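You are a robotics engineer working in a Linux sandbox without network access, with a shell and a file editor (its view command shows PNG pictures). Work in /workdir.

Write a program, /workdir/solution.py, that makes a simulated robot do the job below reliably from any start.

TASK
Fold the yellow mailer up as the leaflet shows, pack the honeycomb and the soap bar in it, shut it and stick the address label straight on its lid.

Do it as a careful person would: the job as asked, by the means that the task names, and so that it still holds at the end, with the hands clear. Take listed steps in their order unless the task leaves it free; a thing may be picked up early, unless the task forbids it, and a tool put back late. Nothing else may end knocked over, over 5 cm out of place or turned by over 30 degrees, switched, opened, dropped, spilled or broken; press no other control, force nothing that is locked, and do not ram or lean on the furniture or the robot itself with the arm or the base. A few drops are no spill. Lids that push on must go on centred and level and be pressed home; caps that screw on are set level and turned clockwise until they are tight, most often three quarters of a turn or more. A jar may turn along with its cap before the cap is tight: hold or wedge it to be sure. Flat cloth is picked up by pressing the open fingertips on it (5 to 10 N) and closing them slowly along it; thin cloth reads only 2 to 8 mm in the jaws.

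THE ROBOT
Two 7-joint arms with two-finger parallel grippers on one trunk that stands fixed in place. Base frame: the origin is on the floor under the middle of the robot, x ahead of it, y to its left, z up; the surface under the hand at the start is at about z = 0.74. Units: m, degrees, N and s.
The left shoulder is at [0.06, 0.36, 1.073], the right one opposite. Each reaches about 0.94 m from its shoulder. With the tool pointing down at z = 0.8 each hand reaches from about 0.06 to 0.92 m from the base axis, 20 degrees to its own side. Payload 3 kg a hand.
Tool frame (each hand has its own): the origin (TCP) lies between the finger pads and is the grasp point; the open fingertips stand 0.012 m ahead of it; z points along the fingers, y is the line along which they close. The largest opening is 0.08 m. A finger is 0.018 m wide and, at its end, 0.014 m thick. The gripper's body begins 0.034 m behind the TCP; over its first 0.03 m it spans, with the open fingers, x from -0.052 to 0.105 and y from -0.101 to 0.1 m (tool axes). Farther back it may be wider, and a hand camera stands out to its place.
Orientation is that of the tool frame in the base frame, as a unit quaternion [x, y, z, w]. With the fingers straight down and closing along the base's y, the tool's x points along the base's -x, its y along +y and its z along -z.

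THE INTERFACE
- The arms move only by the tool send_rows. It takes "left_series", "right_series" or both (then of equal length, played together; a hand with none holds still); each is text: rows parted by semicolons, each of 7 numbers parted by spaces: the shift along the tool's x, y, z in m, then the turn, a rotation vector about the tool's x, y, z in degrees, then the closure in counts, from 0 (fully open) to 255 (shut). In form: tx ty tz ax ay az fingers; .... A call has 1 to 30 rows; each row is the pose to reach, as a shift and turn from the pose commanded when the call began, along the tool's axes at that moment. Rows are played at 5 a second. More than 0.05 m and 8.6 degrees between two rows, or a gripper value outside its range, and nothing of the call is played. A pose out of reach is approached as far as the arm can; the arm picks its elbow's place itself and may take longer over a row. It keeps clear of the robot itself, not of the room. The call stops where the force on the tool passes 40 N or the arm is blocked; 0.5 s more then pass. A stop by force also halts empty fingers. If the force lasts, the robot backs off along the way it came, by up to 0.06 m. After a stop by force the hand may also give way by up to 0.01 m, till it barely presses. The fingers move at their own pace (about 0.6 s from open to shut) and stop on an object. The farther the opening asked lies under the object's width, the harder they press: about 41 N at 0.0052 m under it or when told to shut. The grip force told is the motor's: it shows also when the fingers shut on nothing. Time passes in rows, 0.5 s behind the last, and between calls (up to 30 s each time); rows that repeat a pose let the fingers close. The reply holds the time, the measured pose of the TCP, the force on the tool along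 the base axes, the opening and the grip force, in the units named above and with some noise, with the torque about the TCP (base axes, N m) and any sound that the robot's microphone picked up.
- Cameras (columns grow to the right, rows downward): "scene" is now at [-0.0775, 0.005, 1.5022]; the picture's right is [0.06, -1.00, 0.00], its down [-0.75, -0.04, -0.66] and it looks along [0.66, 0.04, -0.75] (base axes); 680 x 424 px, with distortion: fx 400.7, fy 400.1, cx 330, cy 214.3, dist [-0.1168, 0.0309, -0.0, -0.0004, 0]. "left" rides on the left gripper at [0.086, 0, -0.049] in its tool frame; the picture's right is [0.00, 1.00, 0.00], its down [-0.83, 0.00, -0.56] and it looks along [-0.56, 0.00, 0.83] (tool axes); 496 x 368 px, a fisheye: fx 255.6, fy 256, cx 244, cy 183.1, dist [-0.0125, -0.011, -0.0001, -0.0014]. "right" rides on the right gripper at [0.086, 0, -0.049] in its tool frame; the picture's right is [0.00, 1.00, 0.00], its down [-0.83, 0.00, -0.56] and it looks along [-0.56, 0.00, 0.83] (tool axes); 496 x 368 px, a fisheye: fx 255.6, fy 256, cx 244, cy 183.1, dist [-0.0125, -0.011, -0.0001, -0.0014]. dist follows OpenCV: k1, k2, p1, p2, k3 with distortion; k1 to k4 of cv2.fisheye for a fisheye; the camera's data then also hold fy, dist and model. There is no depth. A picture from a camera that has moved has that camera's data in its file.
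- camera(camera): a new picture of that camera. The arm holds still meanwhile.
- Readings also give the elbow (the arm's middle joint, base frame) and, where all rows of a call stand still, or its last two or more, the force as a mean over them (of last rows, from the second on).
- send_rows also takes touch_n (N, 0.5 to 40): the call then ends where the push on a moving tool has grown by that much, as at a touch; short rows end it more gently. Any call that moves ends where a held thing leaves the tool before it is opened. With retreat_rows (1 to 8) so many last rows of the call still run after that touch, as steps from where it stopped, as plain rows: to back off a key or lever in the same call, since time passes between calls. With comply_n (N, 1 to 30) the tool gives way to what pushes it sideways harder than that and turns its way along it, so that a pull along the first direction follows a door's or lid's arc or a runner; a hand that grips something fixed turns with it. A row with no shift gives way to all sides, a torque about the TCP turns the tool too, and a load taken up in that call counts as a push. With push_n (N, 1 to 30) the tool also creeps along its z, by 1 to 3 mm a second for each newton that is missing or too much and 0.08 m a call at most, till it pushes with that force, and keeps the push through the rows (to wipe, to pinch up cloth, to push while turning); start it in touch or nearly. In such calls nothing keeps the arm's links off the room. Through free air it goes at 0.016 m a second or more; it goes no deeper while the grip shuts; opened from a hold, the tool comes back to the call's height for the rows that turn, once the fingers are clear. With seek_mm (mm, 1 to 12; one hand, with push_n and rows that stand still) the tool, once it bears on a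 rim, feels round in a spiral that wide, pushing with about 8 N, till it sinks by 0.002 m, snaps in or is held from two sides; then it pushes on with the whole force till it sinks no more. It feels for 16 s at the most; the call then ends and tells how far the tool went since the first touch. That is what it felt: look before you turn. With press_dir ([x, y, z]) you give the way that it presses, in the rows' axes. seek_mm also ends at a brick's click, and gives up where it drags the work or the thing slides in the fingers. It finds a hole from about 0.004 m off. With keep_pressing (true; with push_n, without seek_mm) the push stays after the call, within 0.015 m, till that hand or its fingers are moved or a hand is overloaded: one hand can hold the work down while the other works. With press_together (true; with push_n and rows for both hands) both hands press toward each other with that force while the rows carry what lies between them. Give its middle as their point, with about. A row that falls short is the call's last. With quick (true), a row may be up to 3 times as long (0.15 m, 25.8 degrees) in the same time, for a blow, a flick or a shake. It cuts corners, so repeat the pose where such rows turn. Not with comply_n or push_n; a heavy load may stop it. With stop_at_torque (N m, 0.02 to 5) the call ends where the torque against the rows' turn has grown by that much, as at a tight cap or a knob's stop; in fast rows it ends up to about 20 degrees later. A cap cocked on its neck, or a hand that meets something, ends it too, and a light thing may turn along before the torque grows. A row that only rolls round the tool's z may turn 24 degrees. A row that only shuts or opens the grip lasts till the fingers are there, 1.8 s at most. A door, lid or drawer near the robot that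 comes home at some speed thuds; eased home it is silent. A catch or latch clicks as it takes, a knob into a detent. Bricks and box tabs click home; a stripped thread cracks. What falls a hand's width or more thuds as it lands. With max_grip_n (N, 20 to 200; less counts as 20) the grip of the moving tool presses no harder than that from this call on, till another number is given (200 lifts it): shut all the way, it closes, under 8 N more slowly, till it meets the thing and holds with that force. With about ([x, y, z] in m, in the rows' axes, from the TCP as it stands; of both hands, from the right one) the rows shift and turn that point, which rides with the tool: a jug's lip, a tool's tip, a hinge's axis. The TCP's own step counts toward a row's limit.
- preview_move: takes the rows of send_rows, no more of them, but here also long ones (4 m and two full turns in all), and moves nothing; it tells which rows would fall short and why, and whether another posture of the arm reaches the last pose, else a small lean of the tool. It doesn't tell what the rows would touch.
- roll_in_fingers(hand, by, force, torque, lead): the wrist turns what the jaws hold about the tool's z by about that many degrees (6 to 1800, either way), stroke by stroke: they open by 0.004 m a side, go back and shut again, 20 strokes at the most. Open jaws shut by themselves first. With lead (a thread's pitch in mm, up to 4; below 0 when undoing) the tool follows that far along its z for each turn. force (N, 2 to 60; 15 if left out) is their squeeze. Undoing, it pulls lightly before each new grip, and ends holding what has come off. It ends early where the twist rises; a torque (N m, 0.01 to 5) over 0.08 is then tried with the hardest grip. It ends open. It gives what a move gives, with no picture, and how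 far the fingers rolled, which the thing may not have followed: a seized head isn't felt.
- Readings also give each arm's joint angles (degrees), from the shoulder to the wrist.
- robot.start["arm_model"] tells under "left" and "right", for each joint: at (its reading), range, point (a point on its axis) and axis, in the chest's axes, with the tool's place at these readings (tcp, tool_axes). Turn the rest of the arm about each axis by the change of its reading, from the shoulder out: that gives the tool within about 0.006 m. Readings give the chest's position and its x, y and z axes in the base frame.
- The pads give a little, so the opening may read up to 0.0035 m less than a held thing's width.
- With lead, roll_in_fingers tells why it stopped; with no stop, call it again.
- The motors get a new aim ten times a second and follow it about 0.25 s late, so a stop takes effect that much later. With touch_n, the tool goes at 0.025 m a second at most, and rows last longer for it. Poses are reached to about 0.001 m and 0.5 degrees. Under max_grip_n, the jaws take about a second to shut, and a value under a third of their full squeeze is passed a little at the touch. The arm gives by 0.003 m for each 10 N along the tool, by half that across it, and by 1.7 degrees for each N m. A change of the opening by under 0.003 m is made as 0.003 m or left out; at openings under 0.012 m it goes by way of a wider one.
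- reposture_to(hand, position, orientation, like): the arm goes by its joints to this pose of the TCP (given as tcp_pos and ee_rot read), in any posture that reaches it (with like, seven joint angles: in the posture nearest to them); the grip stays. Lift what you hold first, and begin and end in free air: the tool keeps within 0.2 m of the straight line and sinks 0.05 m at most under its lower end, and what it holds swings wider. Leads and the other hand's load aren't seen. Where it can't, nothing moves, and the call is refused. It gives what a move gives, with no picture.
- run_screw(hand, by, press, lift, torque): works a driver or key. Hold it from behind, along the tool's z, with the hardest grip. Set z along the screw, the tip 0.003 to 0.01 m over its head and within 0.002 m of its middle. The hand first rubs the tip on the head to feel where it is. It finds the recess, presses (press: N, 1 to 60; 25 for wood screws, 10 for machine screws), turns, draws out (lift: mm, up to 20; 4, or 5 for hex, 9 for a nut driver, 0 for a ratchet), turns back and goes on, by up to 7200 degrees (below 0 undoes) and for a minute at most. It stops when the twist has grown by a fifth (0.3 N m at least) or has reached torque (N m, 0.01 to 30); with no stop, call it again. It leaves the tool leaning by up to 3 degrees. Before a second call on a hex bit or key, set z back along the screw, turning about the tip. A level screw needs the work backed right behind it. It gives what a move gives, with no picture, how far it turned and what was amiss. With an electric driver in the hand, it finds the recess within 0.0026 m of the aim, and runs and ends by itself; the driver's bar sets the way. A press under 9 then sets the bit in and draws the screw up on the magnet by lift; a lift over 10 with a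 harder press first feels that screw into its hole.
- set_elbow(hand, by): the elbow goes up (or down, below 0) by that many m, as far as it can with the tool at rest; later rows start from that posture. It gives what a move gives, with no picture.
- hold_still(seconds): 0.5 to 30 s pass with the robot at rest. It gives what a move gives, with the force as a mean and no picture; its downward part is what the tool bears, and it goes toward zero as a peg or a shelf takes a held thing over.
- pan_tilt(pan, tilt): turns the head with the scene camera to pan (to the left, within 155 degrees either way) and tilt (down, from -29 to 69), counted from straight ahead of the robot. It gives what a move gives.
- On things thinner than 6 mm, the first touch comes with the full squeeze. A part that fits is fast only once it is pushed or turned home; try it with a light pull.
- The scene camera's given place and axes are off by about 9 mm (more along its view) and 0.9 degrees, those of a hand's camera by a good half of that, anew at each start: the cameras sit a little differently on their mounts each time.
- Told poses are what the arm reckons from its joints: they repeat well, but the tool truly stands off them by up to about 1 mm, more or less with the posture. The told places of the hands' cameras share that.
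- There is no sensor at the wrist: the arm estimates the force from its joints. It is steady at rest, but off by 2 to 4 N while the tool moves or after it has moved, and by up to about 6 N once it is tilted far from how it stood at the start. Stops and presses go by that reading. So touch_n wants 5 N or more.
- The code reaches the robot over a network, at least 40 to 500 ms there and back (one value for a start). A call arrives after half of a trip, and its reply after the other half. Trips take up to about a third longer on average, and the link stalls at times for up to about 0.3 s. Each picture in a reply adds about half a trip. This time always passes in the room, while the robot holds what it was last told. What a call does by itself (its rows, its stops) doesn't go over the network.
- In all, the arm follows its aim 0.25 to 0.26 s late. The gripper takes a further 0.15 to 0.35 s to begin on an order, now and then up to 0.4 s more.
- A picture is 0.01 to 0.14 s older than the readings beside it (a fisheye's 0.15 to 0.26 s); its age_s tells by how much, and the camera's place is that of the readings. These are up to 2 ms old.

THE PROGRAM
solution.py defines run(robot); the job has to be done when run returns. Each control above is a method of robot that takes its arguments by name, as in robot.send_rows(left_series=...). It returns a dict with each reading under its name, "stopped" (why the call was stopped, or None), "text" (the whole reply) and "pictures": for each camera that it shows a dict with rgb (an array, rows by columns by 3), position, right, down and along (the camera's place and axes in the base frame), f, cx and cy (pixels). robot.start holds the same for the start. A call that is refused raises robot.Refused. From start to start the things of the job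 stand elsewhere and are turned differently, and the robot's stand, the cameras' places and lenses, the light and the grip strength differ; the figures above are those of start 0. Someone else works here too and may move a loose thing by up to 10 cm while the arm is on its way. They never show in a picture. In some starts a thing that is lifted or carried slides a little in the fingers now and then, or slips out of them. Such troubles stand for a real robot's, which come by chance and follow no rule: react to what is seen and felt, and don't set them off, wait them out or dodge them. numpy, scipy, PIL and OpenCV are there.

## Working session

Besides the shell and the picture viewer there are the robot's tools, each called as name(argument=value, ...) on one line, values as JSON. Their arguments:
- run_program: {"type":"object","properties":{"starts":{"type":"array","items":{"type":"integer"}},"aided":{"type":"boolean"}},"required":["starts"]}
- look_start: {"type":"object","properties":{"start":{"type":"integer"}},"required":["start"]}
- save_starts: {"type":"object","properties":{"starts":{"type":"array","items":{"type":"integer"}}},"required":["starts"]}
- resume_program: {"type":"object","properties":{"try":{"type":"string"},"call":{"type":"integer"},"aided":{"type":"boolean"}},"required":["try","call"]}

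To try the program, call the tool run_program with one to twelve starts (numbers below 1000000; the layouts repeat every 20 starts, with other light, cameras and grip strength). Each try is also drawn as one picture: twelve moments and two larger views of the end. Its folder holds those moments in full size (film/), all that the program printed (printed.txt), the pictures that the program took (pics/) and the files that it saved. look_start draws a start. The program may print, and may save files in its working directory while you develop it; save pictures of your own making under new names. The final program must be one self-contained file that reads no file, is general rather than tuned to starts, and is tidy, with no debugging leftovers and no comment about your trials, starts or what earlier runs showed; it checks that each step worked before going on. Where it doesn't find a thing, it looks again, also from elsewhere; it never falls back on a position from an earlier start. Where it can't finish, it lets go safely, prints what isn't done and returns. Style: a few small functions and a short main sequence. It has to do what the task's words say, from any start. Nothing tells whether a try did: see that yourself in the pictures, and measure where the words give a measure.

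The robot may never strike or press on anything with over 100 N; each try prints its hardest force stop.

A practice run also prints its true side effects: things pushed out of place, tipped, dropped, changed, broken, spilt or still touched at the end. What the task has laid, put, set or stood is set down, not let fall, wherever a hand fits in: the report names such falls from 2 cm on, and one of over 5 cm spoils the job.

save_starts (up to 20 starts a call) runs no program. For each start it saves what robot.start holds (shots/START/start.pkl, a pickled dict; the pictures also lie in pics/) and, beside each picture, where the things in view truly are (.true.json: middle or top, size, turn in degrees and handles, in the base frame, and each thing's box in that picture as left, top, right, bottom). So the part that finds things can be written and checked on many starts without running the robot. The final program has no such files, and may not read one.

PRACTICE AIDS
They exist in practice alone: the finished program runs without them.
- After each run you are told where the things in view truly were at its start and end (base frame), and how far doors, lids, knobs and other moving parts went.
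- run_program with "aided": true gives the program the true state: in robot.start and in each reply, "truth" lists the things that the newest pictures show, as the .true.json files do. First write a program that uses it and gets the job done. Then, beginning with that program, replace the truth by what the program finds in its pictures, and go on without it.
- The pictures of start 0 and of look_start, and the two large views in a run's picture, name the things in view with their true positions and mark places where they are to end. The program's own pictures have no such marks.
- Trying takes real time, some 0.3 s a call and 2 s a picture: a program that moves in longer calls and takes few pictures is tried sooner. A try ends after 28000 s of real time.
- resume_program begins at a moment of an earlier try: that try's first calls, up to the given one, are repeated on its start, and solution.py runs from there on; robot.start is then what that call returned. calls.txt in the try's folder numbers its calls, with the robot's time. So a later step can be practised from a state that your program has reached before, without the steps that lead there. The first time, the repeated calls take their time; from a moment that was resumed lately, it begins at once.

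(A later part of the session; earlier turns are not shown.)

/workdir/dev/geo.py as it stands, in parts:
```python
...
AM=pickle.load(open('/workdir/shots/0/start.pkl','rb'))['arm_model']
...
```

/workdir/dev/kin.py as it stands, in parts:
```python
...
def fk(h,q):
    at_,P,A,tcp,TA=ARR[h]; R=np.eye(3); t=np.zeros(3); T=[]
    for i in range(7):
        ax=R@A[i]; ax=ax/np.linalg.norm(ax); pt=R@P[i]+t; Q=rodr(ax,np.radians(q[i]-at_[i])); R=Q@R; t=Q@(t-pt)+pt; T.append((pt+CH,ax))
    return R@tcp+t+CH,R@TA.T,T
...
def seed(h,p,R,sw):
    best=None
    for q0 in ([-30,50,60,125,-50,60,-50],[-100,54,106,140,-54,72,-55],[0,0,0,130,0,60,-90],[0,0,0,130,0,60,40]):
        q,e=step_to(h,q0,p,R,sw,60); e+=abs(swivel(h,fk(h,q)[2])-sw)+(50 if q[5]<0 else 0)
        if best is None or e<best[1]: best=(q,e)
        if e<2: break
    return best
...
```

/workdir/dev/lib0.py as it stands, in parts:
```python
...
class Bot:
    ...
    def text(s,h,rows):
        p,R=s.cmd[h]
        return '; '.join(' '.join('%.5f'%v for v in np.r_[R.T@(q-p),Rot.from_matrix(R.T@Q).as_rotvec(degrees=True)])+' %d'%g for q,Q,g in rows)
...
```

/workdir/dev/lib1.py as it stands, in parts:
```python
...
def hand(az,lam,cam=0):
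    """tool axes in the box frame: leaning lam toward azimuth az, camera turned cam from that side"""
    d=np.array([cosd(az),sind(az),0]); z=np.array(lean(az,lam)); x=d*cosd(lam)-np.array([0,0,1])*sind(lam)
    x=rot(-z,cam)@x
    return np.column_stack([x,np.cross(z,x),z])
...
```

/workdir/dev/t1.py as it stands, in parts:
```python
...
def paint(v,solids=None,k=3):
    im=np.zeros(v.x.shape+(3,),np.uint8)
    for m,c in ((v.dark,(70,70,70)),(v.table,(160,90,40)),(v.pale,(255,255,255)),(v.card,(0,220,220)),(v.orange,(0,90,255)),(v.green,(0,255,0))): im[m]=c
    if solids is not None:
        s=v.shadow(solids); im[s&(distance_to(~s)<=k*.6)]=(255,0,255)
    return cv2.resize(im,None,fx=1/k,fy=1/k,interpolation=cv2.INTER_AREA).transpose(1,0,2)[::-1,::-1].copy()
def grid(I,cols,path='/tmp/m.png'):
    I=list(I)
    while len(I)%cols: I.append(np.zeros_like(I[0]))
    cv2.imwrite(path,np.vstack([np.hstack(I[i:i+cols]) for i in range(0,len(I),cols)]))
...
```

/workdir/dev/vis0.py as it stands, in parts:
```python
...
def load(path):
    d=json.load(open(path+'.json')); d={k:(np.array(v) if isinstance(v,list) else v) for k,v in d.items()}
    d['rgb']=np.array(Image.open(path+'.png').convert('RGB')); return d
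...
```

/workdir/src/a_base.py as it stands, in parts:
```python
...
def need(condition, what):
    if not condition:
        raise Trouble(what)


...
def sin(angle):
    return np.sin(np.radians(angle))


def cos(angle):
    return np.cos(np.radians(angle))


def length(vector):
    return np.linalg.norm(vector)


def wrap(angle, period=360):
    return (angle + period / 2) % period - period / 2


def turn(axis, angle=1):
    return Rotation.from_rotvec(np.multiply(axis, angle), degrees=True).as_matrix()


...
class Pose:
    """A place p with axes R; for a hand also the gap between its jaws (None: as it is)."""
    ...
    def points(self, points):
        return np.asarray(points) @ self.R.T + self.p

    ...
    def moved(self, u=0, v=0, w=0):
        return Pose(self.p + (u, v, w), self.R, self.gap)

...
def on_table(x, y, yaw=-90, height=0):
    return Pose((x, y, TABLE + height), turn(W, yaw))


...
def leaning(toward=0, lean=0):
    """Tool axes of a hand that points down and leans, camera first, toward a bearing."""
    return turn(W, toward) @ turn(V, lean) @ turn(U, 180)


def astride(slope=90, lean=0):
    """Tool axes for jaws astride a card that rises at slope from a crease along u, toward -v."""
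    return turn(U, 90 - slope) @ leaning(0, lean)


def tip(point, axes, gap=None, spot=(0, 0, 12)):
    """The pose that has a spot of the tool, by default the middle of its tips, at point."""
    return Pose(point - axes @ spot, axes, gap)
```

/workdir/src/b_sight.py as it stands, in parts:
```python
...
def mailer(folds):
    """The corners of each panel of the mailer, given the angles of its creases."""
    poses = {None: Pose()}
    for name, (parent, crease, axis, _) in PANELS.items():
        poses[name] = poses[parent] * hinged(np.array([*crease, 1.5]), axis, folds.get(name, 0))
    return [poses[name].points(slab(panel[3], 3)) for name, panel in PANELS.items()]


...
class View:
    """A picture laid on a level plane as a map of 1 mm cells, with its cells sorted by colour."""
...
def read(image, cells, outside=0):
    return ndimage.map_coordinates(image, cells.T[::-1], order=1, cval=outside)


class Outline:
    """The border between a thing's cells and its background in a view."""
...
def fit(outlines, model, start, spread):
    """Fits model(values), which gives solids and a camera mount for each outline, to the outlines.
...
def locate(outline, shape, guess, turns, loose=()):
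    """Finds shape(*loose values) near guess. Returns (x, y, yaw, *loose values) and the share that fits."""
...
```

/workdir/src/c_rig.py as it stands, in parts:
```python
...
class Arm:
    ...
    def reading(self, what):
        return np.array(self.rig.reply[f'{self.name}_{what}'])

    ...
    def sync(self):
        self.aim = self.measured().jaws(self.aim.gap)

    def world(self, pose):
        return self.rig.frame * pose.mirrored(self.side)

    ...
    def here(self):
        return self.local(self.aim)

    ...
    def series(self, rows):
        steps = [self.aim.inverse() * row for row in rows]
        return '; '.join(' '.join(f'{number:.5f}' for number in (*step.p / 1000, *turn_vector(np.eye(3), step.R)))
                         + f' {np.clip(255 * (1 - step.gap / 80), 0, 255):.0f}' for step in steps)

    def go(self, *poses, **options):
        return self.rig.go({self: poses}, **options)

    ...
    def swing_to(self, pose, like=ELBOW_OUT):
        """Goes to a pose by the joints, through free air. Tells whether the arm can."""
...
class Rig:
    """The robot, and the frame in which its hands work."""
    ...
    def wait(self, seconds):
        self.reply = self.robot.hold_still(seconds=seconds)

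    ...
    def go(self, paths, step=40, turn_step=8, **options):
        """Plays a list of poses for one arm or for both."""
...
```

run_program(starts=[3,14], aided=true)

```text
start 3: the program crashed; ended at 38 s after 22 calls; force stops 0; side effects: none; picture: runs/072_start3/film.png
truly, at the start (base frame, m): yellow mailer middle [0.463, 0.006, 0.741], turned 155.0 degrees; honeycomb middle [0.333, 0.35, 0.75], turned -176.0 degrees; yellow mailer inside top [0.461, 0.002, 0.743], turned 155.0 degrees; soap bar middle [0.503, 0.334, 0.749], turned 92.0 degrees; address label middle [0.457, -0.348, 0.815], turned -68.0 degrees; yellow mailer left back ear middle [0.527, -0.124, 0.741], turned to 0.0 degrees (shut 90.0, open 0.0); yellow mailer left inner wall middle [0.635, -0.073, 0.741], turned to 0.0 degrees (shut 90.0, open 0.0); yellow mailer left wall top middle [0.604, -0.059, 0.741], turned to 0.0 degrees (shut 90.0, open 0.0); yellow mailer left outer wall middle [0.572, -0.044, 0.741], turned to 0.0 degrees (shut 90.0, open 0.0); yellow mailer left lid wing middle [0.477, -0.204, 0.741], turned to 0.0 degrees (shut 90.0, open 0.0); yellow mailer front wall middle [0.502, 0.09, 0.741], turned to 0.0 degrees (shut 90.0, open 0.0); label feeder middle [0.488, -0.335, 0.777], turned -68.0 degrees; yellow mailer right front ear middle [0.4, 0.136, 0.741], turned to -0.0 degrees (shut 90.0, open 0.0); yellow mailer left front ear middle [0.604, 0.042, 0.741], turned to -0.0 degrees (shut 90.0, open 0.0); yellow mailer back wall middle [0.424, -0.079, 0.741], turned to -0.0 degrees (shut 90.0, open 0.0); yellow mailer lid middle [0.386, -0.161, 0.741], turned to -0.0 degrees (shut 90.0, open 0.0)
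truly, at the end (base frame, m): yellow mailer middle [0.463, 0.006, 0.741], turned 155.0 degrees; honeycomb middle [0.333, 0.35, 0.75], turned -176.0 degrees; yellow mailer inside top [0.461, 0.002, 0.743], turned 155.0 degrees; soap bar middle [0.503, 0.334, 0.749], turned 92.0 degrees; address label middle [0.457, -0.348, 0.815], turned -68.0 degrees; yellow mailer right front ear middle [0.4, 0.136, 0.741], turned to -0.0 degrees (shut 90.0, open 0.0); yellow mailer right inner wall middle [0.291, 0.085, 0.741], turned to 0.0 degrees (shut 90.0, open 0.0); yellow mailer right wall top middle [0.323, 0.071, 0.741], turned to 0.0 degrees (shut 90.0, open 0.0); yellow mailer right outer wall middle [0.354, 0.056, 0.741], turned to 0.0 degrees (shut 90.0, open 0.0); yellow mailer front wall middle [0.502, 0.09, 0.741], turned to 0.0 degrees (shut 90.0, open 0.0); label feeder middle [0.488, -0.335, 0.777], turned -68.0 degrees; yellow mailer right back ear middle [0.323, -0.03, 0.741], turned to 0.0 degrees (shut 90.0, open 0.0); yellow mailer left front ear middle [0.604, 0.042, 0.741], turned to -0.0 degrees (shut 90.0, open 0.0); yellow mailer tuck flap middle [0.349, -0.241, 0.741], turned to -0.0 degrees (shut 90.0, open 0.0)
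truly, parts that move: yellow mailer left back ear turns from 90 (shut) to 0 (open) degrees: 0 at the start, 0 to 0 on the way, 0 at the end; yellow mailer left inner wall turns from 90 (shut) to 0 (open) degrees: 0 at the start, 0 to 0 on the way, 0 at the end; yellow mailer left wall top turns from 90 (shut) to 0 (open) degrees: 0 at the start, 0 to 0 on the way, 0 at the end; yellow mailer left outer wall turns from 90 (shut) to 0 (open) degrees: 0 at the start, 0 to 0 on the way, 0 at the end; yellow mailer left lid wing turns from 90 (shut) to 0 (open) degrees: 0 at the start, 0 to 0 on the way, 0 at the end; yellow mailer front wall turns from 90 (shut) to 0 (open) degrees: 0 at the start, 0 to 0 on the way, 0 at the end; yellow mailer right front ear turns from 90 (shut) to 0 (open) degrees: -0 at the start, -0 to -0 on the way, -0 at the end; yellow mailer left front ear turns from 90 (shut) to 0 (open) degrees: -0 at the start, -0 to -0 on the way, -0 at the end
True [-116.    82.4  121.1  138.3  -61.1  104.3  -61.9] [-0.011   0.6672  1.1572]
True [-116.    82.5  121.2  138.3  -61.1  104.3  -62.1] [-0.012  -0.667   1.1571]
Traceback (most recent call last):
  File "solution.py", line 461, in run
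    arm.go(tip((0,0,200),leaning(-20)),tip((-10,0,110),leaning(-20))); pic(n,arm.name); arm.go(arm.here.moved(w=100))
    ~~~~~~^^^^^^^^^^^^^^^^^^^^^^^^^^^^^^^^^^^^^^^^^^^^^^^^^^^^^^^^^^^
  File "solution.py", line 351, in go
    return self.rig.go({self: poses}, **options)
           ~~~~~~~~~~~^^^^^^^^^^^^^^^^^^^^^^^^^^
  File "solution.py", line 419, in go
    self.send({arm: own[done:end] for arm, own in rows.items()}, options)
    ~~~~~~~~~^^^^^^^^^^^^^^^^^^^^^^^^^^^^^^^^^^^^^^^^^^^^^^^^^^^^^^^^^^^^
  File "solution.py", line 432, in send
    need('short by' not in text, 'a pose is out of reach')
    ~~~~^^^^^^^^^^^^^^^^^^^^^^^^^^^^^^^^^^^^^^^^^^^^^^^^^^
  File "solution.py", line 23, in need
    raise Trouble(what)
<run_path>.Trouble: a pose is out of reach

start 14: the program crashed; ended at 43 s after 26 calls; force stops 0; side effects: none; picture: runs/072_start14/film.png
truly, at the start (base frame, m): yellow mailer middle [0.63, 0.047, 0.741], turned 92.0 degrees; honeycomb middle [0.51, 0.216, 0.75], turned -154.0 degrees; yellow mailer inside top [0.626, 0.047, 0.743], turned 92.0 degrees; soap bar middle [0.847, 0.173, 0.749], turned -131.0 degrees; address label middle [0.473, -0.295, 0.815], turned -98.0 degrees; yellow mailer right inner wall middle [0.624, 0.236, 0.741], turned to 0.0 degrees (shut 90.0, open 0.0); yellow mailer right back ear middle [0.535, 0.156, 0.741], turned to 0.0 degrees (shut 90.0, open 0.0); yellow mailer right wall top middle [0.625, 0.201, 0.741], turned to 0.0 degrees (shut 90.0, open 0.0); yellow mailer right outer wall middle [0.626, 0.167, 0.741], turned to 0.0 degrees (shut 90.0, open 0.0); yellow mailer right lid wing middle [0.442, 0.141, 0.741], turned to 0.0 degrees (shut 90.0, open 0.0); yellow mailer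 left inner wall middle [0.636, -0.142, 0.741], turned to 0.0 degrees (shut 90.0, open 0.0); label feeder middle [0.506, -0.299, 0.777], turned -98.0 degrees; yellow mailer left wall top middle [0.635, -0.108, 0.741], turned to 0.0 degrees (shut 90.0, open 0.0); yellow mailer left outer wall middle [0.634, -0.073, 0.741], turned to 0.0 degrees (shut 90.0, open 0.0); yellow mailer right front ear middle [0.718, 0.162, 0.741], turned to -0.0 degrees (shut 90.0, open 0.0); yellow mailer left back ear middle [0.542, -0.068, 0.741], turned to 0.0 degrees (shut 90.0, open 0.0)
truly, at the end (base frame, m): yellow mailer middle [0.63, 0.047, 0.741], turned 92.0 degrees; honeycomb middle [0.51, 0.216, 0.75], turned -154.0 degrees; yellow mailer inside top [0.626, 0.047, 0.743], turned 92.0 degrees; soap bar middle [0.847, 0.173, 0.749], turned -131.0 degrees; address label middle [0.473, -0.295, 0.815], turned -98.0 degrees; yellow mailer right front ear middle [0.718, 0.162, 0.741], turned to -0.0 degrees (shut 90.0, open 0.0); yellow mailer front wall middle [0.723, 0.05, 0.741], turned to 0.0 degrees (shut 90.0, open 0.0); yellow mailer right outer wall middle [0.626, 0.167, 0.741], turned to 0.0 degrees (shut 90.0, open 0.0); yellow mailer right wall top middle [0.625, 0.201, 0.741], turned to 0.0 degrees (shut 90.0, open 0.0); yellow mailer right inner wall middle [0.624, 0.236, 0.741], turned to 0.0 degrees (shut 90.0, open 0.0); yellow mailer left front ear middle [0.725, -0.063, 0.741], turned to -0.0 degrees (shut 90.0, open 0.0); leaflet middle [0.945, -0.157, 0.873], turned -92.0 degrees; yellow mailer right back ear middle [0.535, 0.156, 0.741], turned to 0.0 degrees (shut 90.0, open 0.0); label feeder middle [0.506, -0.299, 0.777], turned -98.0 degrees; yellow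 mailer left outer wall middle [0.634, -0.073, 0.741], turned to 0.0 degrees (shut 90.0, open 0.0); yellow mailer back wall middle [0.537, 0.044, 0.741], turned to -0.0 degrees (shut 90.0, open 0.0)
truly, parts that move: yellow mailer right inner wall turns from 90 (shut) to 0 (open) degrees: 0 at the start, 0 to 0 on the way, 0 at the end; yellow mailer right back ear turns from 90 (shut) to 0 (open) degrees: 0 at the start, 0 to 0 on the way, 0 at the end; yellow mailer right wall top turns from 90 (shut) to 0 (open) degrees: 0 at the start, 0 to 0 on the way, 0 at the end; yellow mailer right outer wall turns from 90 (shut) to 0 (open) degrees: 0 at the start, 0 to 0 on the way, 0 at the end; yellow mailer right lid wing turns from 90 (shut) to 0 (open) degrees: 0 at the start, 0 to 0 on the way, 0 at the end; yellow mailer left inner wall turns from 90 (shut) to 0 (open) degrees: 0 at the start, 0 to 0 on the way, 0 at the end; yellow mailer left wall top turns from 90 (shut) to 0 (open) degrees: 0 at the start, 0 to 0 on the way, 0 at the end; yellow mailer left outer wall turns from 90 (shut) to 0 (open) degrees: 0 at the start, 0 to 0 on the way, 0 at the end
True [-116.4   82.   121.2  138.3  -60.9  103.7  -62.4] [-0.0131  0.6661  1.1588]
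True [-116.2   82.7  121.1  138.3  -61.   104.   -62.1] [-0.0129 -0.668   1.155 ]
Traceback (most recent call last):
  File "solution.py", line 461, in run
    arm.go(tip((0,0,200),leaning(-20)),tip((-10,0,110),leaning(-20))); pic(n,arm.name); arm.go(arm.here.moved(w=100))
    ~~~~~~^^^^^^^^^^^^^^^^^^^^^^^^^^^^^^^^^^^^^^^^^^^^^^^^^^^^^^^^^^^
  File "solution.py", line 351, in go
    return self.rig.go({self: poses}, **options)
           ~~~~~~~~~~~^^^^^^^^^^^^^^^^^^^^^^^^^^
  File "solution.py", line 419, in go
    self.send({arm: own[done:end] for arm, own in rows.items()}, options)
    ~~~~~~~~~^^^^^^^^^^^^^^^^^^^^^^^^^^^^^^^^^^^^^^^^^^^^^^^^^^^^^^^^^^^^
  File "solution.py", line 432, in send
    need('short by' not in text, 'a pose is out of reach')
    ~~~~^^^^^^^^^^^^^^^^^^^^^^^^^^^^^^^^^^^^^^^^^^^^^^^^^^
  File "solution.py", line 23, in need
    raise Trouble(what)
<run_path>.Trouble: a pose is out of reach
```

```bash
cd /workdir; tail -3 runs/072_start3/calls.txt | cut -c1-500; tail -2 runs/072_start14/calls.txt | cut -c1-500; python3 - <<'E'
exec(open('/workdir/dev/kin.py').read())
print(AM['left']); 
import itertools
for nm,p in (('3',(.333,.35,.97)),('3lo',(.333,.35,.77)),('14',(.847,.173,.97)),('14lo',(.847,.173,.77))):
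    R=rot((0,0,1),-90)@hand(200,0)
    s=nm
    for sw in (0,30,60,80,100,120):
        q,e=seed('left',np.array(p),R,sw); s+='\n  %d %s e%.0f z%.2f'%(sw,np.round(q).astype(int).tolist(),e,fk('left',q)[2][3][0][2])
    print(s)
E
```

```text
20 32.4 s camera
21 34.6 s send_rows
22 37.8 s send_rows
25 39.9 s send_rows
26 43.0 s send_rows
{'at': [1.18, -7.46, 0.82, 140.43, 0.13, 47.04, 1.76], 'range': [[-164.0, 164.0], [-99.0, 99.0], [-164.0, 164.0], [6.0, 174.0], [-164.0, 164.0], [-33.0, 179.0], [-209.0, 119.0]], 'point': [[0.06, 0.36, 0.0], [0.06, 0.36, 0.0], [0.019, 0.3608, 0.3133], [0.1007, 0.358, 0.324], [0.4378, 0.3466, 0.1226], [0.4378, 0.3466, 0.1226], [0.5257, 0.3437, 0.0156]], 'axis': [[0.0, 0.0, -1.0], [0.0206, 0.9998, 0.0], [0.1298, -0.0027, -0.9915], [0.0349, 0.9994, 0.0019], [-0.7313, 0.0242, 0.6816], [0.0334, 0.9994, 0.0003], [0.0001, -0.0003, 1.0]], 'slides': [False, False, False, False, False, False, False], 'tcp': [0.5257, 0.3437, -0.0844], 'tool_axes': [[-1.0, 0.0027, 0.0001], [0.0027, 1.0, 0.0003], [-0.0001, 0.0003, -1.0]]}
3
  0 [2, -45, 0, 174, 0, 51, -68] e0 z1.35
  30 [-150, 51, 145, 172, -32, 58, -45] e0 z1.32
  60 [-128, 69, 124, 169, -54, 75, -27] e0 z1.23
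  80 [-118, 85, 116, 168, -63, 91, -19] e0 z1.14
  100 [70, -99, -67, 166, -71, 107, -13] e24 z1.06
  120 [80, -99, -65, 165, -75, 125, -8] e141 z1.06
3lo
  0 [-16, 13, 0, 167, -75, 0, -11] e0 z1.36
  30 [-85, 32, 61, 165, -93, 28, -4] e0 z1.32
  60 [-103, 59, 69, 166, -102, 55, -9] e0 z1.21
  80 [-110, 77, 69, 167, -108, 73, -13] e0 z1.11
  100 [-118, 95, 65, 168, -115, 90, -19] e0 z1.01
  120 [-129, 99, 60, 171, -123, 106, -27] e110 z0.98
14
  0 [-6, 81, 100, 21, -95, 97, -44] e193 z1.14
  30 [-4, 87, 129, 28, -124, 104, -45] e175 z1.14
  60 [6, 88, 146, 16, -144, 104, -52] e117 z1.15
  80 [14, 97, 164, 25, -164, 110, -57] e126 z1.11
  100 [12, 90, 164, 16, -164, 105, -56] e144 z1.15
  120 [23, 89, 164, 9, -164, 105, -64] e337 z1.16
14lo
  0 [11, 99, 164, 21, -164, 92, -55] e92 z1.10
  30 [18, 99, 164, 15, -164, 90, -60] e198 z1.10
  60 [21, 99, 164, 12, -164, 90, -61] e245 z1.10
  80 [22, 99, 164, 11, -164, 89, -62] e275 z1.10
  100 [23, 99, 164, 9, -164, 89, -63] e302 z1.10
  120 [23, 99, 164, 8, -164, 88, -63] e329 z1.10
```

```bash
cd /workdir; python3 - <<'E'
import re
s=open('src/c_rig.py').read()
s=s.replace("need('short by' not in text, 'a pose is out of reach')","need('short by' not in text, ' '.join(line for line in text.splitlines() if 'short by' in line))")
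open('src/c_rig.py','w').write(s)
E
cat > dev/s1.py <<'E'
import pickle
def run(robot):
    rig=Rig(robot); out={}
    def pic(tag,cam):
        rig.wait(.5); r=robot.camera(camera=cam); out[tag]=(r['pictures'][cam],r['truth']); pickle.dump(out,open('survey.pkl','wb')); return {t['name']:t for t in r['truth']}
    rig.reply=robot.pan_tilt(pan=0,tilt=52)
    for arm in rig.arms:
        arm.go(arm.here.moved(w=max(0,330-arm.here.p[2]))); arm.swing_to(tip((520,420,330),leaning()))
    T=pic('scene','scene'); m=T['yellow mailer']; B=on_table(m['centre'][0]*1000,m['centre'][1]*1000,m['yaw'])
    mid=B.points((0,60,0))
    for arm in rig.arms:
        rig.frame=on_table(*mid[:2])
        for i,a in enumerate((-70,-10,50)):
            try: arm.go(tip((105*cos(a),105*sin(a),280),leaning(a)))
            except Trouble as e: print(a,e,arm.reading('joint angles'))
            pic('%s%d'%(arm.name,i),arm.name)
        for n in (('honeycomb','soap bar') if arm is rig.left else ('address label',)):
            t=T[n]; rig.frame=on_table(t['centre'][0]*1000,t['centre'][1]*1000,-90,t['foot_top_z'][1]*1000-740)
            try: arm.go(tip((0,0,200),leaning(-20)),tip((-10,0,110),leaning(-20)))
            except Trouble as e: print(n,e,arm.reading('joint angles'))
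            pic(n,arm.name)
        rig.frame=on_table(0,0)
        try: arm.go(tip((520,420,330),leaning()))
        except Trouble as e: print('rest',e,arm.reading('joint angles'))
    if m['centre'][0]>.47: return
    for arm in rig.arms:
        for y in (0,100,200):
            s=''
            for E,lam in ((75,0),(75,25),(65,0),(65,25),(55,0),(55,25)):
                rig.frame=on_table(190+95,y); arm.sync(); P=[tip((30,-128,200),astride(E,lam),80,(0,40,12)),tip((30,-128,-10),astride(E,lam),80,(0,40,12))]
                t=robot.preview_move(**{arm.name+'_series':arm.series([arm.world(p) for p in P])})['text']
                k=re.findall(r'row \d: ([^;]*); short by ([\d.]*)',t); s+=' | '+(' '.join(a[-14:]+' '+b for a,b in k[-1:]) or 'ok')
            print(arm.name,y,s)
    print(t)
import re
E
cat src/a_base.py src/b_sight.py src/c_rig.py dev/s1.py > solution.py
```

```text
(no output)
```

run_program(starts=[3,14,17], aided=true)

```text
start 3: the program ran to its end; ended at 77 s after 82 calls; force stops 0; side effects: none; picture: runs/073_start3/film.png
truly, at the start (base frame, m): yellow mailer middle [0.463, 0.006, 0.741], turned 155.0 degrees; honeycomb middle [0.333, 0.35, 0.75], turned -176.0 degrees; yellow mailer inside top [0.461, 0.002, 0.743], turned 155.0 degrees; soap bar middle [0.503, 0.334, 0.749], turned 92.0 degrees; address label middle [0.457, -0.348, 0.815], turned -68.0 degrees; yellow mailer left back ear middle [0.527, -0.124, 0.741], turned to 0.0 degrees (shut 90.0, open 0.0); yellow mailer left inner wall middle [0.635, -0.073, 0.741], turned to 0.0 degrees (shut 90.0, open 0.0); yellow mailer left wall top middle [0.604, -0.059, 0.741], turned to 0.0 degrees (shut 90.0, open 0.0); yellow mailer left outer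 wall middle [0.572, -0.044, 0.741], turned to 0.0 degrees (shut 90.0, open 0.0); yellow mailer left lid wing middle [0.477, -0.204, 0.741], turned to 0.0 degrees (shut 90.0, open 0.0); yellow mailer front wall middle [0.502, 0.09, 0.741], turned to 0.0 degrees (shut 90.0, open 0.0); label feeder middle [0.488, -0.335, 0.777], turned -68.0 degrees; yellow mailer right front ear middle [0.4, 0.136, 0.741], turned to -0.0 degrees (shut 90.0, open 0.0); yellow mailer left front ear middle [0.604, 0.042, 0.741], turned to -0.0 degrees (shut 90.0, open 0.0); yellow mailer back wall middle [0.424, -0.079, 0.741], turned to -0.0 degrees (shut 90.0, open 0.0); yellow mailer lid middle [0.386, -0.161, 0.741], turned to -0.0 degrees (shut 90.0, open 0.0)
truly, at the end (base frame, m): yellow mailer middle [0.463, 0.006, 0.741], turned 155.0 degrees; honeycomb middle [0.333, 0.35, 0.75], turned -176.0 degrees; yellow mailer inside top [0.461, 0.002, 0.743], turned 155.0 degrees; soap bar middle [0.503, 0.334, 0.749], turned 92.0 degrees; address label middle [0.457, -0.348, 0.815], turned -68.0 degrees; label feeder middle [0.488, -0.335, 0.777], turned -68.0 degrees; yellow mailer tuck flap middle [0.349, -0.241, 0.741], turned to -0.0 degrees (shut 90.0, open 0.0)
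truly, parts that move: yellow mailer left back ear turns from 90 (shut) to 0 (open) degrees: 0 at the start, 0 to 0 on the way, 0 at the end; yellow mailer left inner wall turns from 90 (shut) to 0 (open) degrees: 0 at the start, 0 to 0 on the way, 0 at the end; yellow mailer left wall top turns from 90 (shut) to 0 (open) degrees: 0 at the start, 0 to 0 on the way, 0 at the end; yellow mailer left outer wall turns from 90 (shut) to 0 (open) degrees: 0 at the start, 0 to 0 on the way, 0 at the end; yellow mailer left lid wing turns from 90 (shut) to 0 (open) degrees: 0 at the start, 0 to 0 on the way, 0 at the end; yellow mailer front wall turns from 90 (shut) to 0 (open) degrees: 0 at the start, 0 to 0 on the way, 0 at the end; yellow mailer right front ear turns from 90 (shut) to 0 (open) degrees: -0 at the start, -0 to -0 on the way, -0 at the end; yellow mailer left front ear turns from 90 (shut) to 0 (open) degrees: -0 at the start, -0 to -0 on the way, -0 at the end
honeycomb left hand out of reach, approached as far as the arm can: row 7 (row 7: the arm would meet the robot's body; short by 0.028 m and 0.0 degrees) [-133.2   50.4  120.9  173.9  -55.1   53.6  -29.7]
left 0  | e robot's body 0.017 | e robot's body 0.258 | e robot's body 0.23 |  the shoulder) 0.286 | e robot's body 0.295 |  the shoulder) 0.311
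left 100  |  the shoulder) 0.188 |  the shoulder) 0.221 |  the shoulder) 0.232 |  the shoulder) 0.244 |  the shoulder) 0.259 |  the shoulder) 0.264
left 200  |  the shoulder) 0.174 |  the shoulder) 0.177 |  the shoulder) 0.198 |  the shoulder) 0.195 |  the shoulder) 0.217 |  the shoulder) 0.212
right 0  | e robot's body 0.02 |  the shoulder) 0.261 | e robot's body 0.242 |  the shoulder) 0.288 | e robot's body 0.299 |  the shoulder) 0.316
right 100  | e robot's body 0.02 | e robot's body 0.255 | e robot's body 0.022 | e robot's body 0.324 | e robot's body 0.025 | e robot's body 0.362
right 200  | e robot's body 0.02 | e robot's body 0.024 | e robot's body 0.022 | e robot's body 0.026 | e robot's body 0.025 | e robot's body 0.356
right hand would fall short: row 1, 2 (row 1: the arm would meet the robot's body; short by 0.356 m and 21.0 degrees; no clear posture reaches the last pose from here)

start 14: the program ran to its end; ended at 73 s after 45 calls; force stops 0; side effects: none; picture: runs/073_start14/film.png
truly, at the start (base frame, m): yellow mailer middle [0.63, 0.047, 0.741], turned 92.0 degrees; honeycomb middle [0.51, 0.216, 0.75], turned -154.0 degrees; yellow mailer inside top [0.626, 0.047, 0.743], turned 92.0 degrees; soap bar middle [0.847, 0.173, 0.749], turned -131.0 degrees; address label middle [0.473, -0.295, 0.815], turned -98.0 degrees; yellow mailer right inner wall middle [0.624, 0.236, 0.741], turned to 0.0 degrees (shut 90.0, open 0.0); yellow mailer right back ear middle [0.535, 0.156, 0.741], turned to 0.0 degrees (shut 90.0, open 0.0); yellow mailer right wall top middle [0.625, 0.201, 0.741], turned to 0.0 degrees (shut 90.0, open 0.0); yellow mailer right outer wall middle [0.626, 0.167, 0.741], turned to 0.0 degrees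 (shut 90.0, open 0.0); yellow mailer right lid wing middle [0.442, 0.141, 0.741], turned to 0.0 degrees (shut 90.0, open 0.0); yellow mailer left inner wall middle [0.636, -0.142, 0.741], turned to 0.0 degrees (shut 90.0, open 0.0); label feeder middle [0.506, -0.299, 0.777], turned -98.0 degrees; yellow mailer left wall top middle [0.635, -0.108, 0.741], turned to 0.0 degrees (shut 90.0, open 0.0); yellow mailer left outer wall middle [0.634, -0.073, 0.741], turned to 0.0 degrees (shut 90.0, open 0.0); yellow mailer right front ear middle [0.718, 0.162, 0.741], turned to -0.0 degrees (shut 90.0, open 0.0); yellow mailer left back ear middle [0.542, -0.068, 0.741], turned to 0.0 degrees (shut 90.0, open 0.0)
truly, at the end (base frame, m): yellow mailer middle [0.63, 0.047, 0.741], turned 92.0 degrees; honeycomb middle [0.51, 0.216, 0.75], turned -154.0 degrees; yellow mailer inside top [0.626, 0.047, 0.743], turned 92.0 degrees; soap bar middle [0.847, 0.173, 0.749], turned -131.0 degrees; address label middle [0.473, -0.295, 0.815], turned -98.0 degrees; label feeder middle [0.506, -0.299, 0.777], turned -98.0 degrees
truly, parts that move: yellow mailer right inner wall turns from 90 (shut) to 0 (open) degrees: 0 at the start, 0 to 0 on the way, 0 at the end; yellow mailer right back ear turns from 90 (shut) to 0 (open) degrees: 0 at the start, 0 to 0 on the way, 0 at the end; yellow mailer right wall top turns from 90 (shut) to 0 (open) degrees: 0 at the start, 0 to 0 on the way, 0 at the end; yellow mailer right outer wall turns from 90 (shut) to 0 (open) degrees: 0 at the start, 0 to 0 on the way, 0 at the end; yellow mailer right lid wing turns from 90 (shut) to 0 (open) degrees: 0 at the start, 0 to 0 on the way, 0 at the end; yellow mailer left inner wall turns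 from 90 (shut) to 0 (open) degrees: 0 at the start, 0 to 0 on the way, 0 at the end; yellow mailer left wall top turns from 90 (shut) to 0 (open) degrees: 0 at the start, 0 to 0 on the way, 0 at the end; yellow mailer left outer wall turns from 90 (shut) to 0 (open) degrees: 0 at the start, 0 to 0 on the way, 0 at the end
soap bar left hand out of reach, approached as far as the arm can: row 9 (row 9: the arm is stretched; short by 0.011 m and 0.0 degrees) [ -1.4  80.   83.4  25.  -79.7  96.3 -46.7]

start 17: the program ran to its end; ended at 63 s after 46 calls; force stops 0; side effects: none; picture: runs/073_start17/film.png
truly, at the start (base frame, m): yellow mailer middle [0.504, -0.029, 0.741], turned 38.0 degrees; honeycomb middle [0.569, 0.301, 0.75], turned -143.0 degrees; yellow mailer inside top [0.501, -0.026, 0.743], turned 38.0 degrees; soap bar middle [0.764, 0.279, 0.749], turned 89.0 degrees; address label middle [0.499, -0.347, 0.815], turned -58.0 degrees; yellow mailer right lid wing middle [0.469, 0.179, 0.741], turned to 0.0 degrees (shut 90.0, open 0.0); yellow mailer right back ear middle [0.536, 0.112, 0.741], turned to 0.0 degrees (shut 90.0, open 0.0); yellow mailer right wall top middle [0.626, 0.066, 0.741], turned to 0.0 degrees (shut 90.0, open 0.0); yellow mailer right inner wall middle [0.653, 0.087, 0.741], turned to 0.0 degrees (shut 90.0, open 0.0); yellow mailer right outer wall middle [0.598, 0.045, 0.741], turned to -0.0 degrees (shut 90.0, open 0.0); yellow mailer lid middle [0.39, 0.116, 0.741], turned to 0.0 degrees (shut 90.0, open 0.0); yellow mailer back wall middle [0.447, 0.044, 0.741], turned to -0.0 degrees (shut 90.0, open 0.0); label feeder middle [0.527, -0.329, 0.777], turned -58.0 degrees; yellow mailer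 front wall middle [0.561, -0.102, 0.741], turned to 0.0 degrees (shut 90.0, open 0.0); yellow mailer tuck flap middle [0.337, 0.186, 0.741], turned to -0.0 degrees (shut 90.0, open 0.0); yellow mailer right front ear middle [0.649, -0.032, 0.741], turned to -0.0 degrees (shut 90.0, open 0.0)
truly, at the end (base frame, m): yellow mailer middle [0.504, -0.029, 0.741], turned 38.0 degrees; honeycomb middle [0.569, 0.301, 0.75], turned -143.0 degrees; yellow mailer inside top [0.501, -0.026, 0.743], turned 38.0 degrees; soap bar middle [0.764, 0.279, 0.749], turned 89.0 degrees; address label middle [0.499, -0.347, 0.815], turned -58.0 degrees; label feeder middle [0.527, -0.329, 0.777], turned -58.0 degrees
truly, parts that move: yellow mailer right lid wing turns from 90 (shut) to 0 (open) degrees: 0 at the start, 0 to 0 on the way, 0 at the end; yellow mailer right back ear turns from 90 (shut) to 0 (open) degrees: 0 at the start, 0 to 0 on the way, 0 at the end; yellow mailer right wall top turns from 90 (shut) to 0 (open) degrees: 0 at the start, 0 to 0 on the way, 0 at the end; yellow mailer right inner wall turns from 90 (shut) to 0 (open) degrees: 0 at the start, 0 to 0 on the way, 0 at the end; yellow mailer right outer wall turns from 90 (shut) to 0 (open) degrees: -0 at the start, -0 to -0 on the way, -0 at the end; yellow mailer lid turns from 90 (shut) to 0 (open) degrees: 0 at the start, 0 to 0 on the way, 0 at the end; yellow mailer back wall turns from 90 (shut) to 0 (open) degrees: -0 at the start, -0 to -0 on the way, -0 at the end; yellow mailer front wall turns from 90 (shut) to 0 (open) degrees: 0 at the start, 0 to 0 on the way, 0 at the end
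```

```bash
cd /workdir
cat >> src/b_sight.py <<'E'
def camera_mounts(views, middle):
    """How each camera sits off its told place, from (camera, view) pairs that show the flat blank."""
    names, blank = sorted({name for name, _ in views}), mailer({})
    outlines = [Outline(view, view.card, view.table) for _, view in views]
    seen = [locate(outline, lambda: blank, (*middle, 0), range(0, 360, 10))[0] for outline in outlines]
    start = np.array([seen[0]] + [seen[0] * 0] * 2 * len(names))
    for (name, view), place in zip(views, seen):
        if name == 'scene':
            start[1 + 2 * names.index(name)] = view.eye.R.T @ (*(seen[0] - place)[:2], 0)

    def mounts(values):
        return {name: Pose(v[:3], turn(v[3:])) for name, v in zip(names, values[3:].reshape(-1, 6))}

    def model(values):
        return [on_table(*values[:3]).points(solid) for solid in blank], [mounts(values)[name] for name, _ in views]
    spread = [50, 50, 10] + sum(([8] * 3 + [1.5] * 3 if name == 'scene' else [4] * 3 + [0.5] * 3 for name in names), [])
    values, errors = fit(outlines, model, start.ravel(), spread)
    return mounts(values), values, errors


E
cat > dev/t2.py <<'E'
__name__='x'; exec(open('/workdir/dev/t1.py').read())
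I=[]
for f in sorted(glob.glob('runs/073*/survey.pkl')):
    D=pickle.load(open(f,'rb')); T={t['name']:t for t in D['scene'][1]}; m=T['yellow mailer']
    mid=on_table(m['centre'][0]*1000,m['centre'][1]*1000,m['yaw']).points((0,60,0))[:2]
    t0=time.time(); keys=['left0','left1','left2','right0','right1','right2','scene']
    views=[(k.rstrip('012'),View(D[k][0],Pose(),mid,340)) for k in keys]
    M,x,E=camera_mounts(views,mid)
    piv=(np.array(T['yellow mailer left outer wall']['pivot'])+T['yellow mailer right outer wall']['pivot'])/2 if 'yellow mailer left outer wall' in T and 'yellow mailer right outer wall' in T else 0
    print(f,np.round(x[:2]-np.array(m['centre'][:2])*1000,1),round(wrap(x[2]-m['yaw']),2),np.round(x[3:],1).reshape(3,6).tolist(),[(len(e),round(float(np.median(abs(e))),2),round(float(np.median(e)),2)) for e in E],round(time.time()-t0,1))
    pickle.dump({k:(v.p,v.R) for k,v in M.items()},open(f.replace('survey','mounts'),'wb'))
    for k in ('left0','left2','right1','scene'):
        v=View(D[k][0],M[k.rstrip('012')],mid,340); I.append(paint(v,[on_table(*x[:3]).points(s) for s in mailer({})],2))
grid(I,4)
E
python3 dev/t2.py
```

```text
runs/073_start14/survey.pkl [ 0.5 -0.4] -0.71 [[3.4, -6.8, 12.3, 0.1, 0.3, 0.1], [-1.3, -7.0, 4.3, 0.2, 0.1, 0.4], [11.7, 11.9, 19.7, -0.1, -0.1, -0.7]] [(231, 0.5, -0.11), (267, 0.54, -0.25), (278, 0.53, 0.09), (245, 0.51, -0.12), (269, 0.56, 0.08), (268, 0.44, -0.07), (14, 0.22, 0.06)] 3.1
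runs/073_start17/survey.pkl [-0.6 -0.3] -0.23 [[2.9, -4.2, 4.3, -0.1, -0.3, -0.0], [0.4, -6.6, 9.7, -0.0, 0.1, -0.2], [9.1, -1.8, -7.8, -0.2, -0.0, 0.1]] [(159, 0.6, 0.05), (153, 0.52, 0.02), (203, 0.47, -0.04), (171, 0.52, 0.04), (160, 0.46, 0.1), (208, 0.5, -0.15), (27, 0.18, -0.06)] 2.9
runs/073_start3/survey.pkl [ 0.1 -0.5] 0.22 [[1.5, -2.8, -3.9, 0.2, 0.2, -0.1], [0.5, -1.0, -6.3, -0.3, -0.3, -0.1], [3.7, -3.1, 49.1, 0.8, 0.4, 0.5]] [(335, 0.43, 0.03), (289, 0.5, -0.21), (293, 0.48, 0.04), (331, 0.48, 0.04), (296, 0.46, -0.29), (292, 0.56, 0.02), (275, 0.44, -0.04)] 2.8
```

View /tmp/m.png

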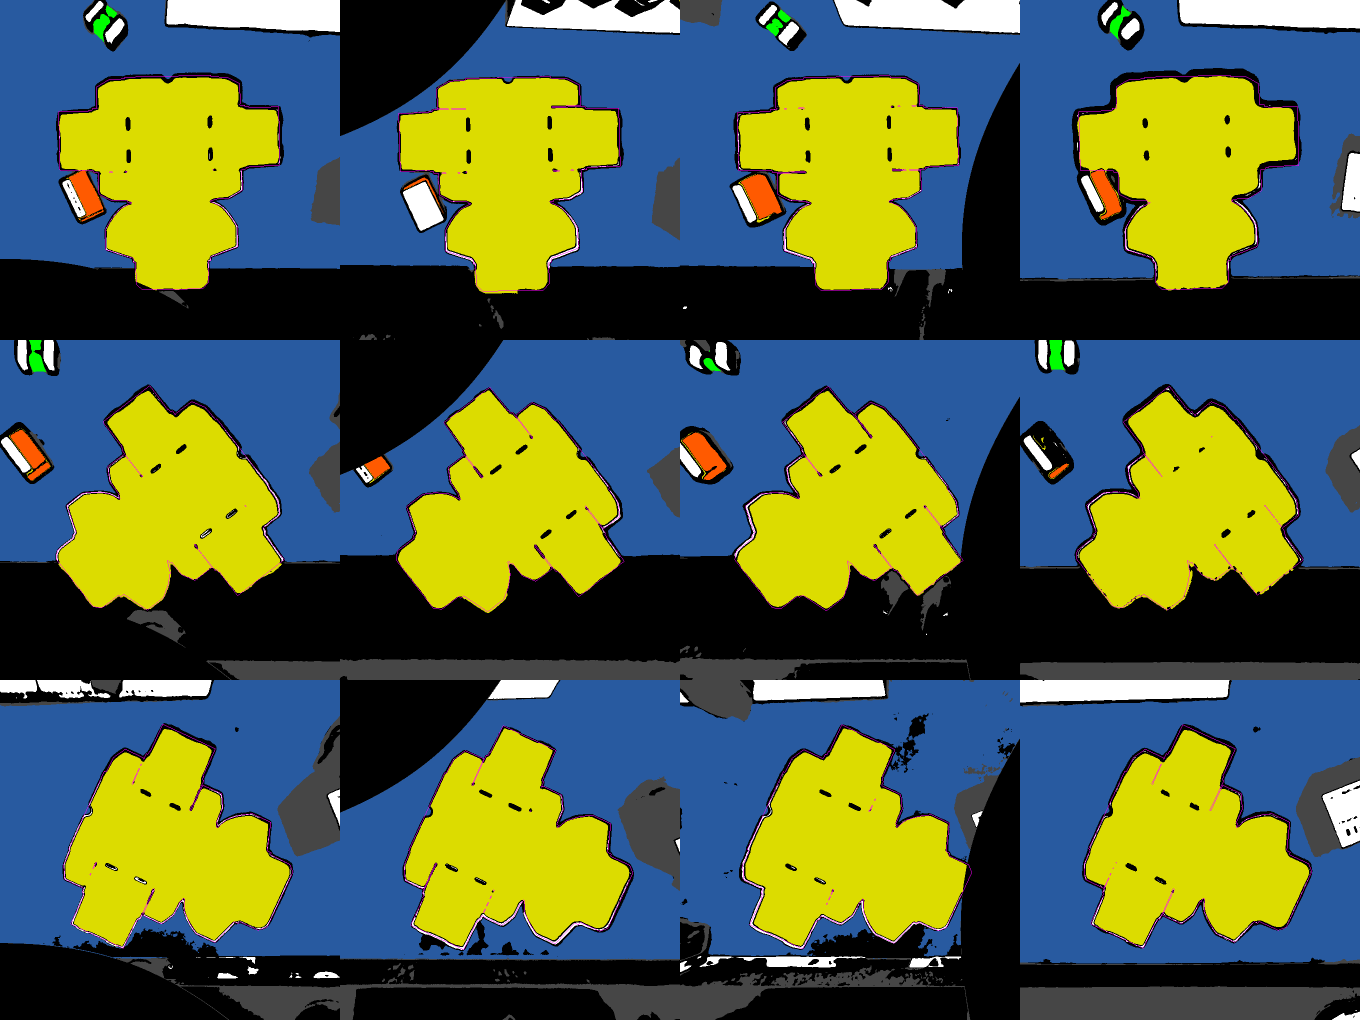

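```bash
cd /workdir; cat > /tmp/a.py <<'E'
__name__='x'; exec(open('/workdir/dev/t1.py').read())
I=[]
for f in sorted(glob.glob('runs/073*/survey.pkl')):
    D=pickle.load(open(f,'rb'))
    I+=[cv2.resize(D[k][0]['rgb'][...,::-1],(420,312)) for k in ('honeycomb','soap bar','address label')]
grid(I,3)
ED=[368,508,484,180,268,360,208,300,200,304,292,196,304,392,368,268,208,356,256,260]
for i in range(20):
    T={}
    for g in glob.glob('shots/%d/pics/*.true.json'%i): T.update({t['name']:t for t in json.load(open(g))['things']})
    print(i,ED[i],*['%s(%d,%d,%d) in%d d%d'%(n[0],*np.array(T[n]['centre'][:2])*1000,T[n]['yaw'],T[n]['centre'][0]*1000-ED[i],length(np.array(T[n]['centre'][:2])*1000-(60,360 if n[0]!='a' else -360))) for n in ('honeycomb','soap bar','address label') if n in T])
E
python3 /tmp/a.py
```

```text
0 368 h(651,300,115) in283 d594 s(652,439,99) in284 d597 a(500,-268,-104) in132 d449
1 508 h(585,310,-69) in77 d527 s(689,407,11) in181 d630 a(682,-403,-54) in174 d623
2 484 h(689,368,147) in205 d629 s(819,354,134) in335 d759 a(599,-350,-78) in115 d539
3 180 h(333,350,-176) in153 d273 s(503,334,92) in323 d443 a(457,-348,-68) in277 d397
4 268 h(476,368,85) in208 d416 s(551,244,-99) in283 d504 a(507,-296,-73) in239 d451
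5 360 h(755,262,-26) in395 d701 s(651,218,66) in291 d607 a(639,-449,-69) in279 d585
6 208 h(376,402,-145) in168 d318 s(630,426,-105) in422 d573 a(326,-258,-63) in118 d284
7 300 h(418,189,9) in118 d396 s(430,292,153) in130 d376 a(557,-382,-109) in257 d497
8 200 h(359,374,87) in159 d299 s(613,251,-25) in413 d563 a(349,-254,-120) in149 d307
9 304 h(423,467,50) in119 d378 s(630,487,77) in326 d583 a(436,-268,-119) in132 d387
10 292 h(453,411,119) in161 d396 s(674,251,-31) in382 d623 a(512,-283,-69) in220 d458
11 196 h(316,401,178) in120 d259 s(449,346,-120) in253 d389 a(332,-375,-108) in136 d272
12 304 h(410,276,-122) in106 d359 s(628,353,44) in324 d568 a(474,-296,-65) in170 d418
13 392 h(812,340,-55) in420 d752 s(553,220,-135) in161 d512 a(493,-393,-73) in101 d434
14 368 h(510,216,-154) in142 d472 s(847,173,-131) in479 d808 a(473,-295,-98) in105 d418
15 268 h(574,313,70) in306 d516 s(447,342,77) in179 d387 a(531,-333,-59) in263 d471
16 208 h(327,207,-165) in119 d307 s(456,338,55) in248 d396 a(454,-393,-84) in246 d395
17 356 h(569,301,-143) in213 d512 s(764,279,89) in408 d708 a(499,-347,-58) in143 d439
18 256 h(433,370,-77) in177 d373 s(575,395,-177) in319 d516 a(498,-377,-100) in242 d438
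19 260 h(428,278,30) in168 d377 s(546,263,-146) in286 d495 a(481,-283,-129) in221 d427
```

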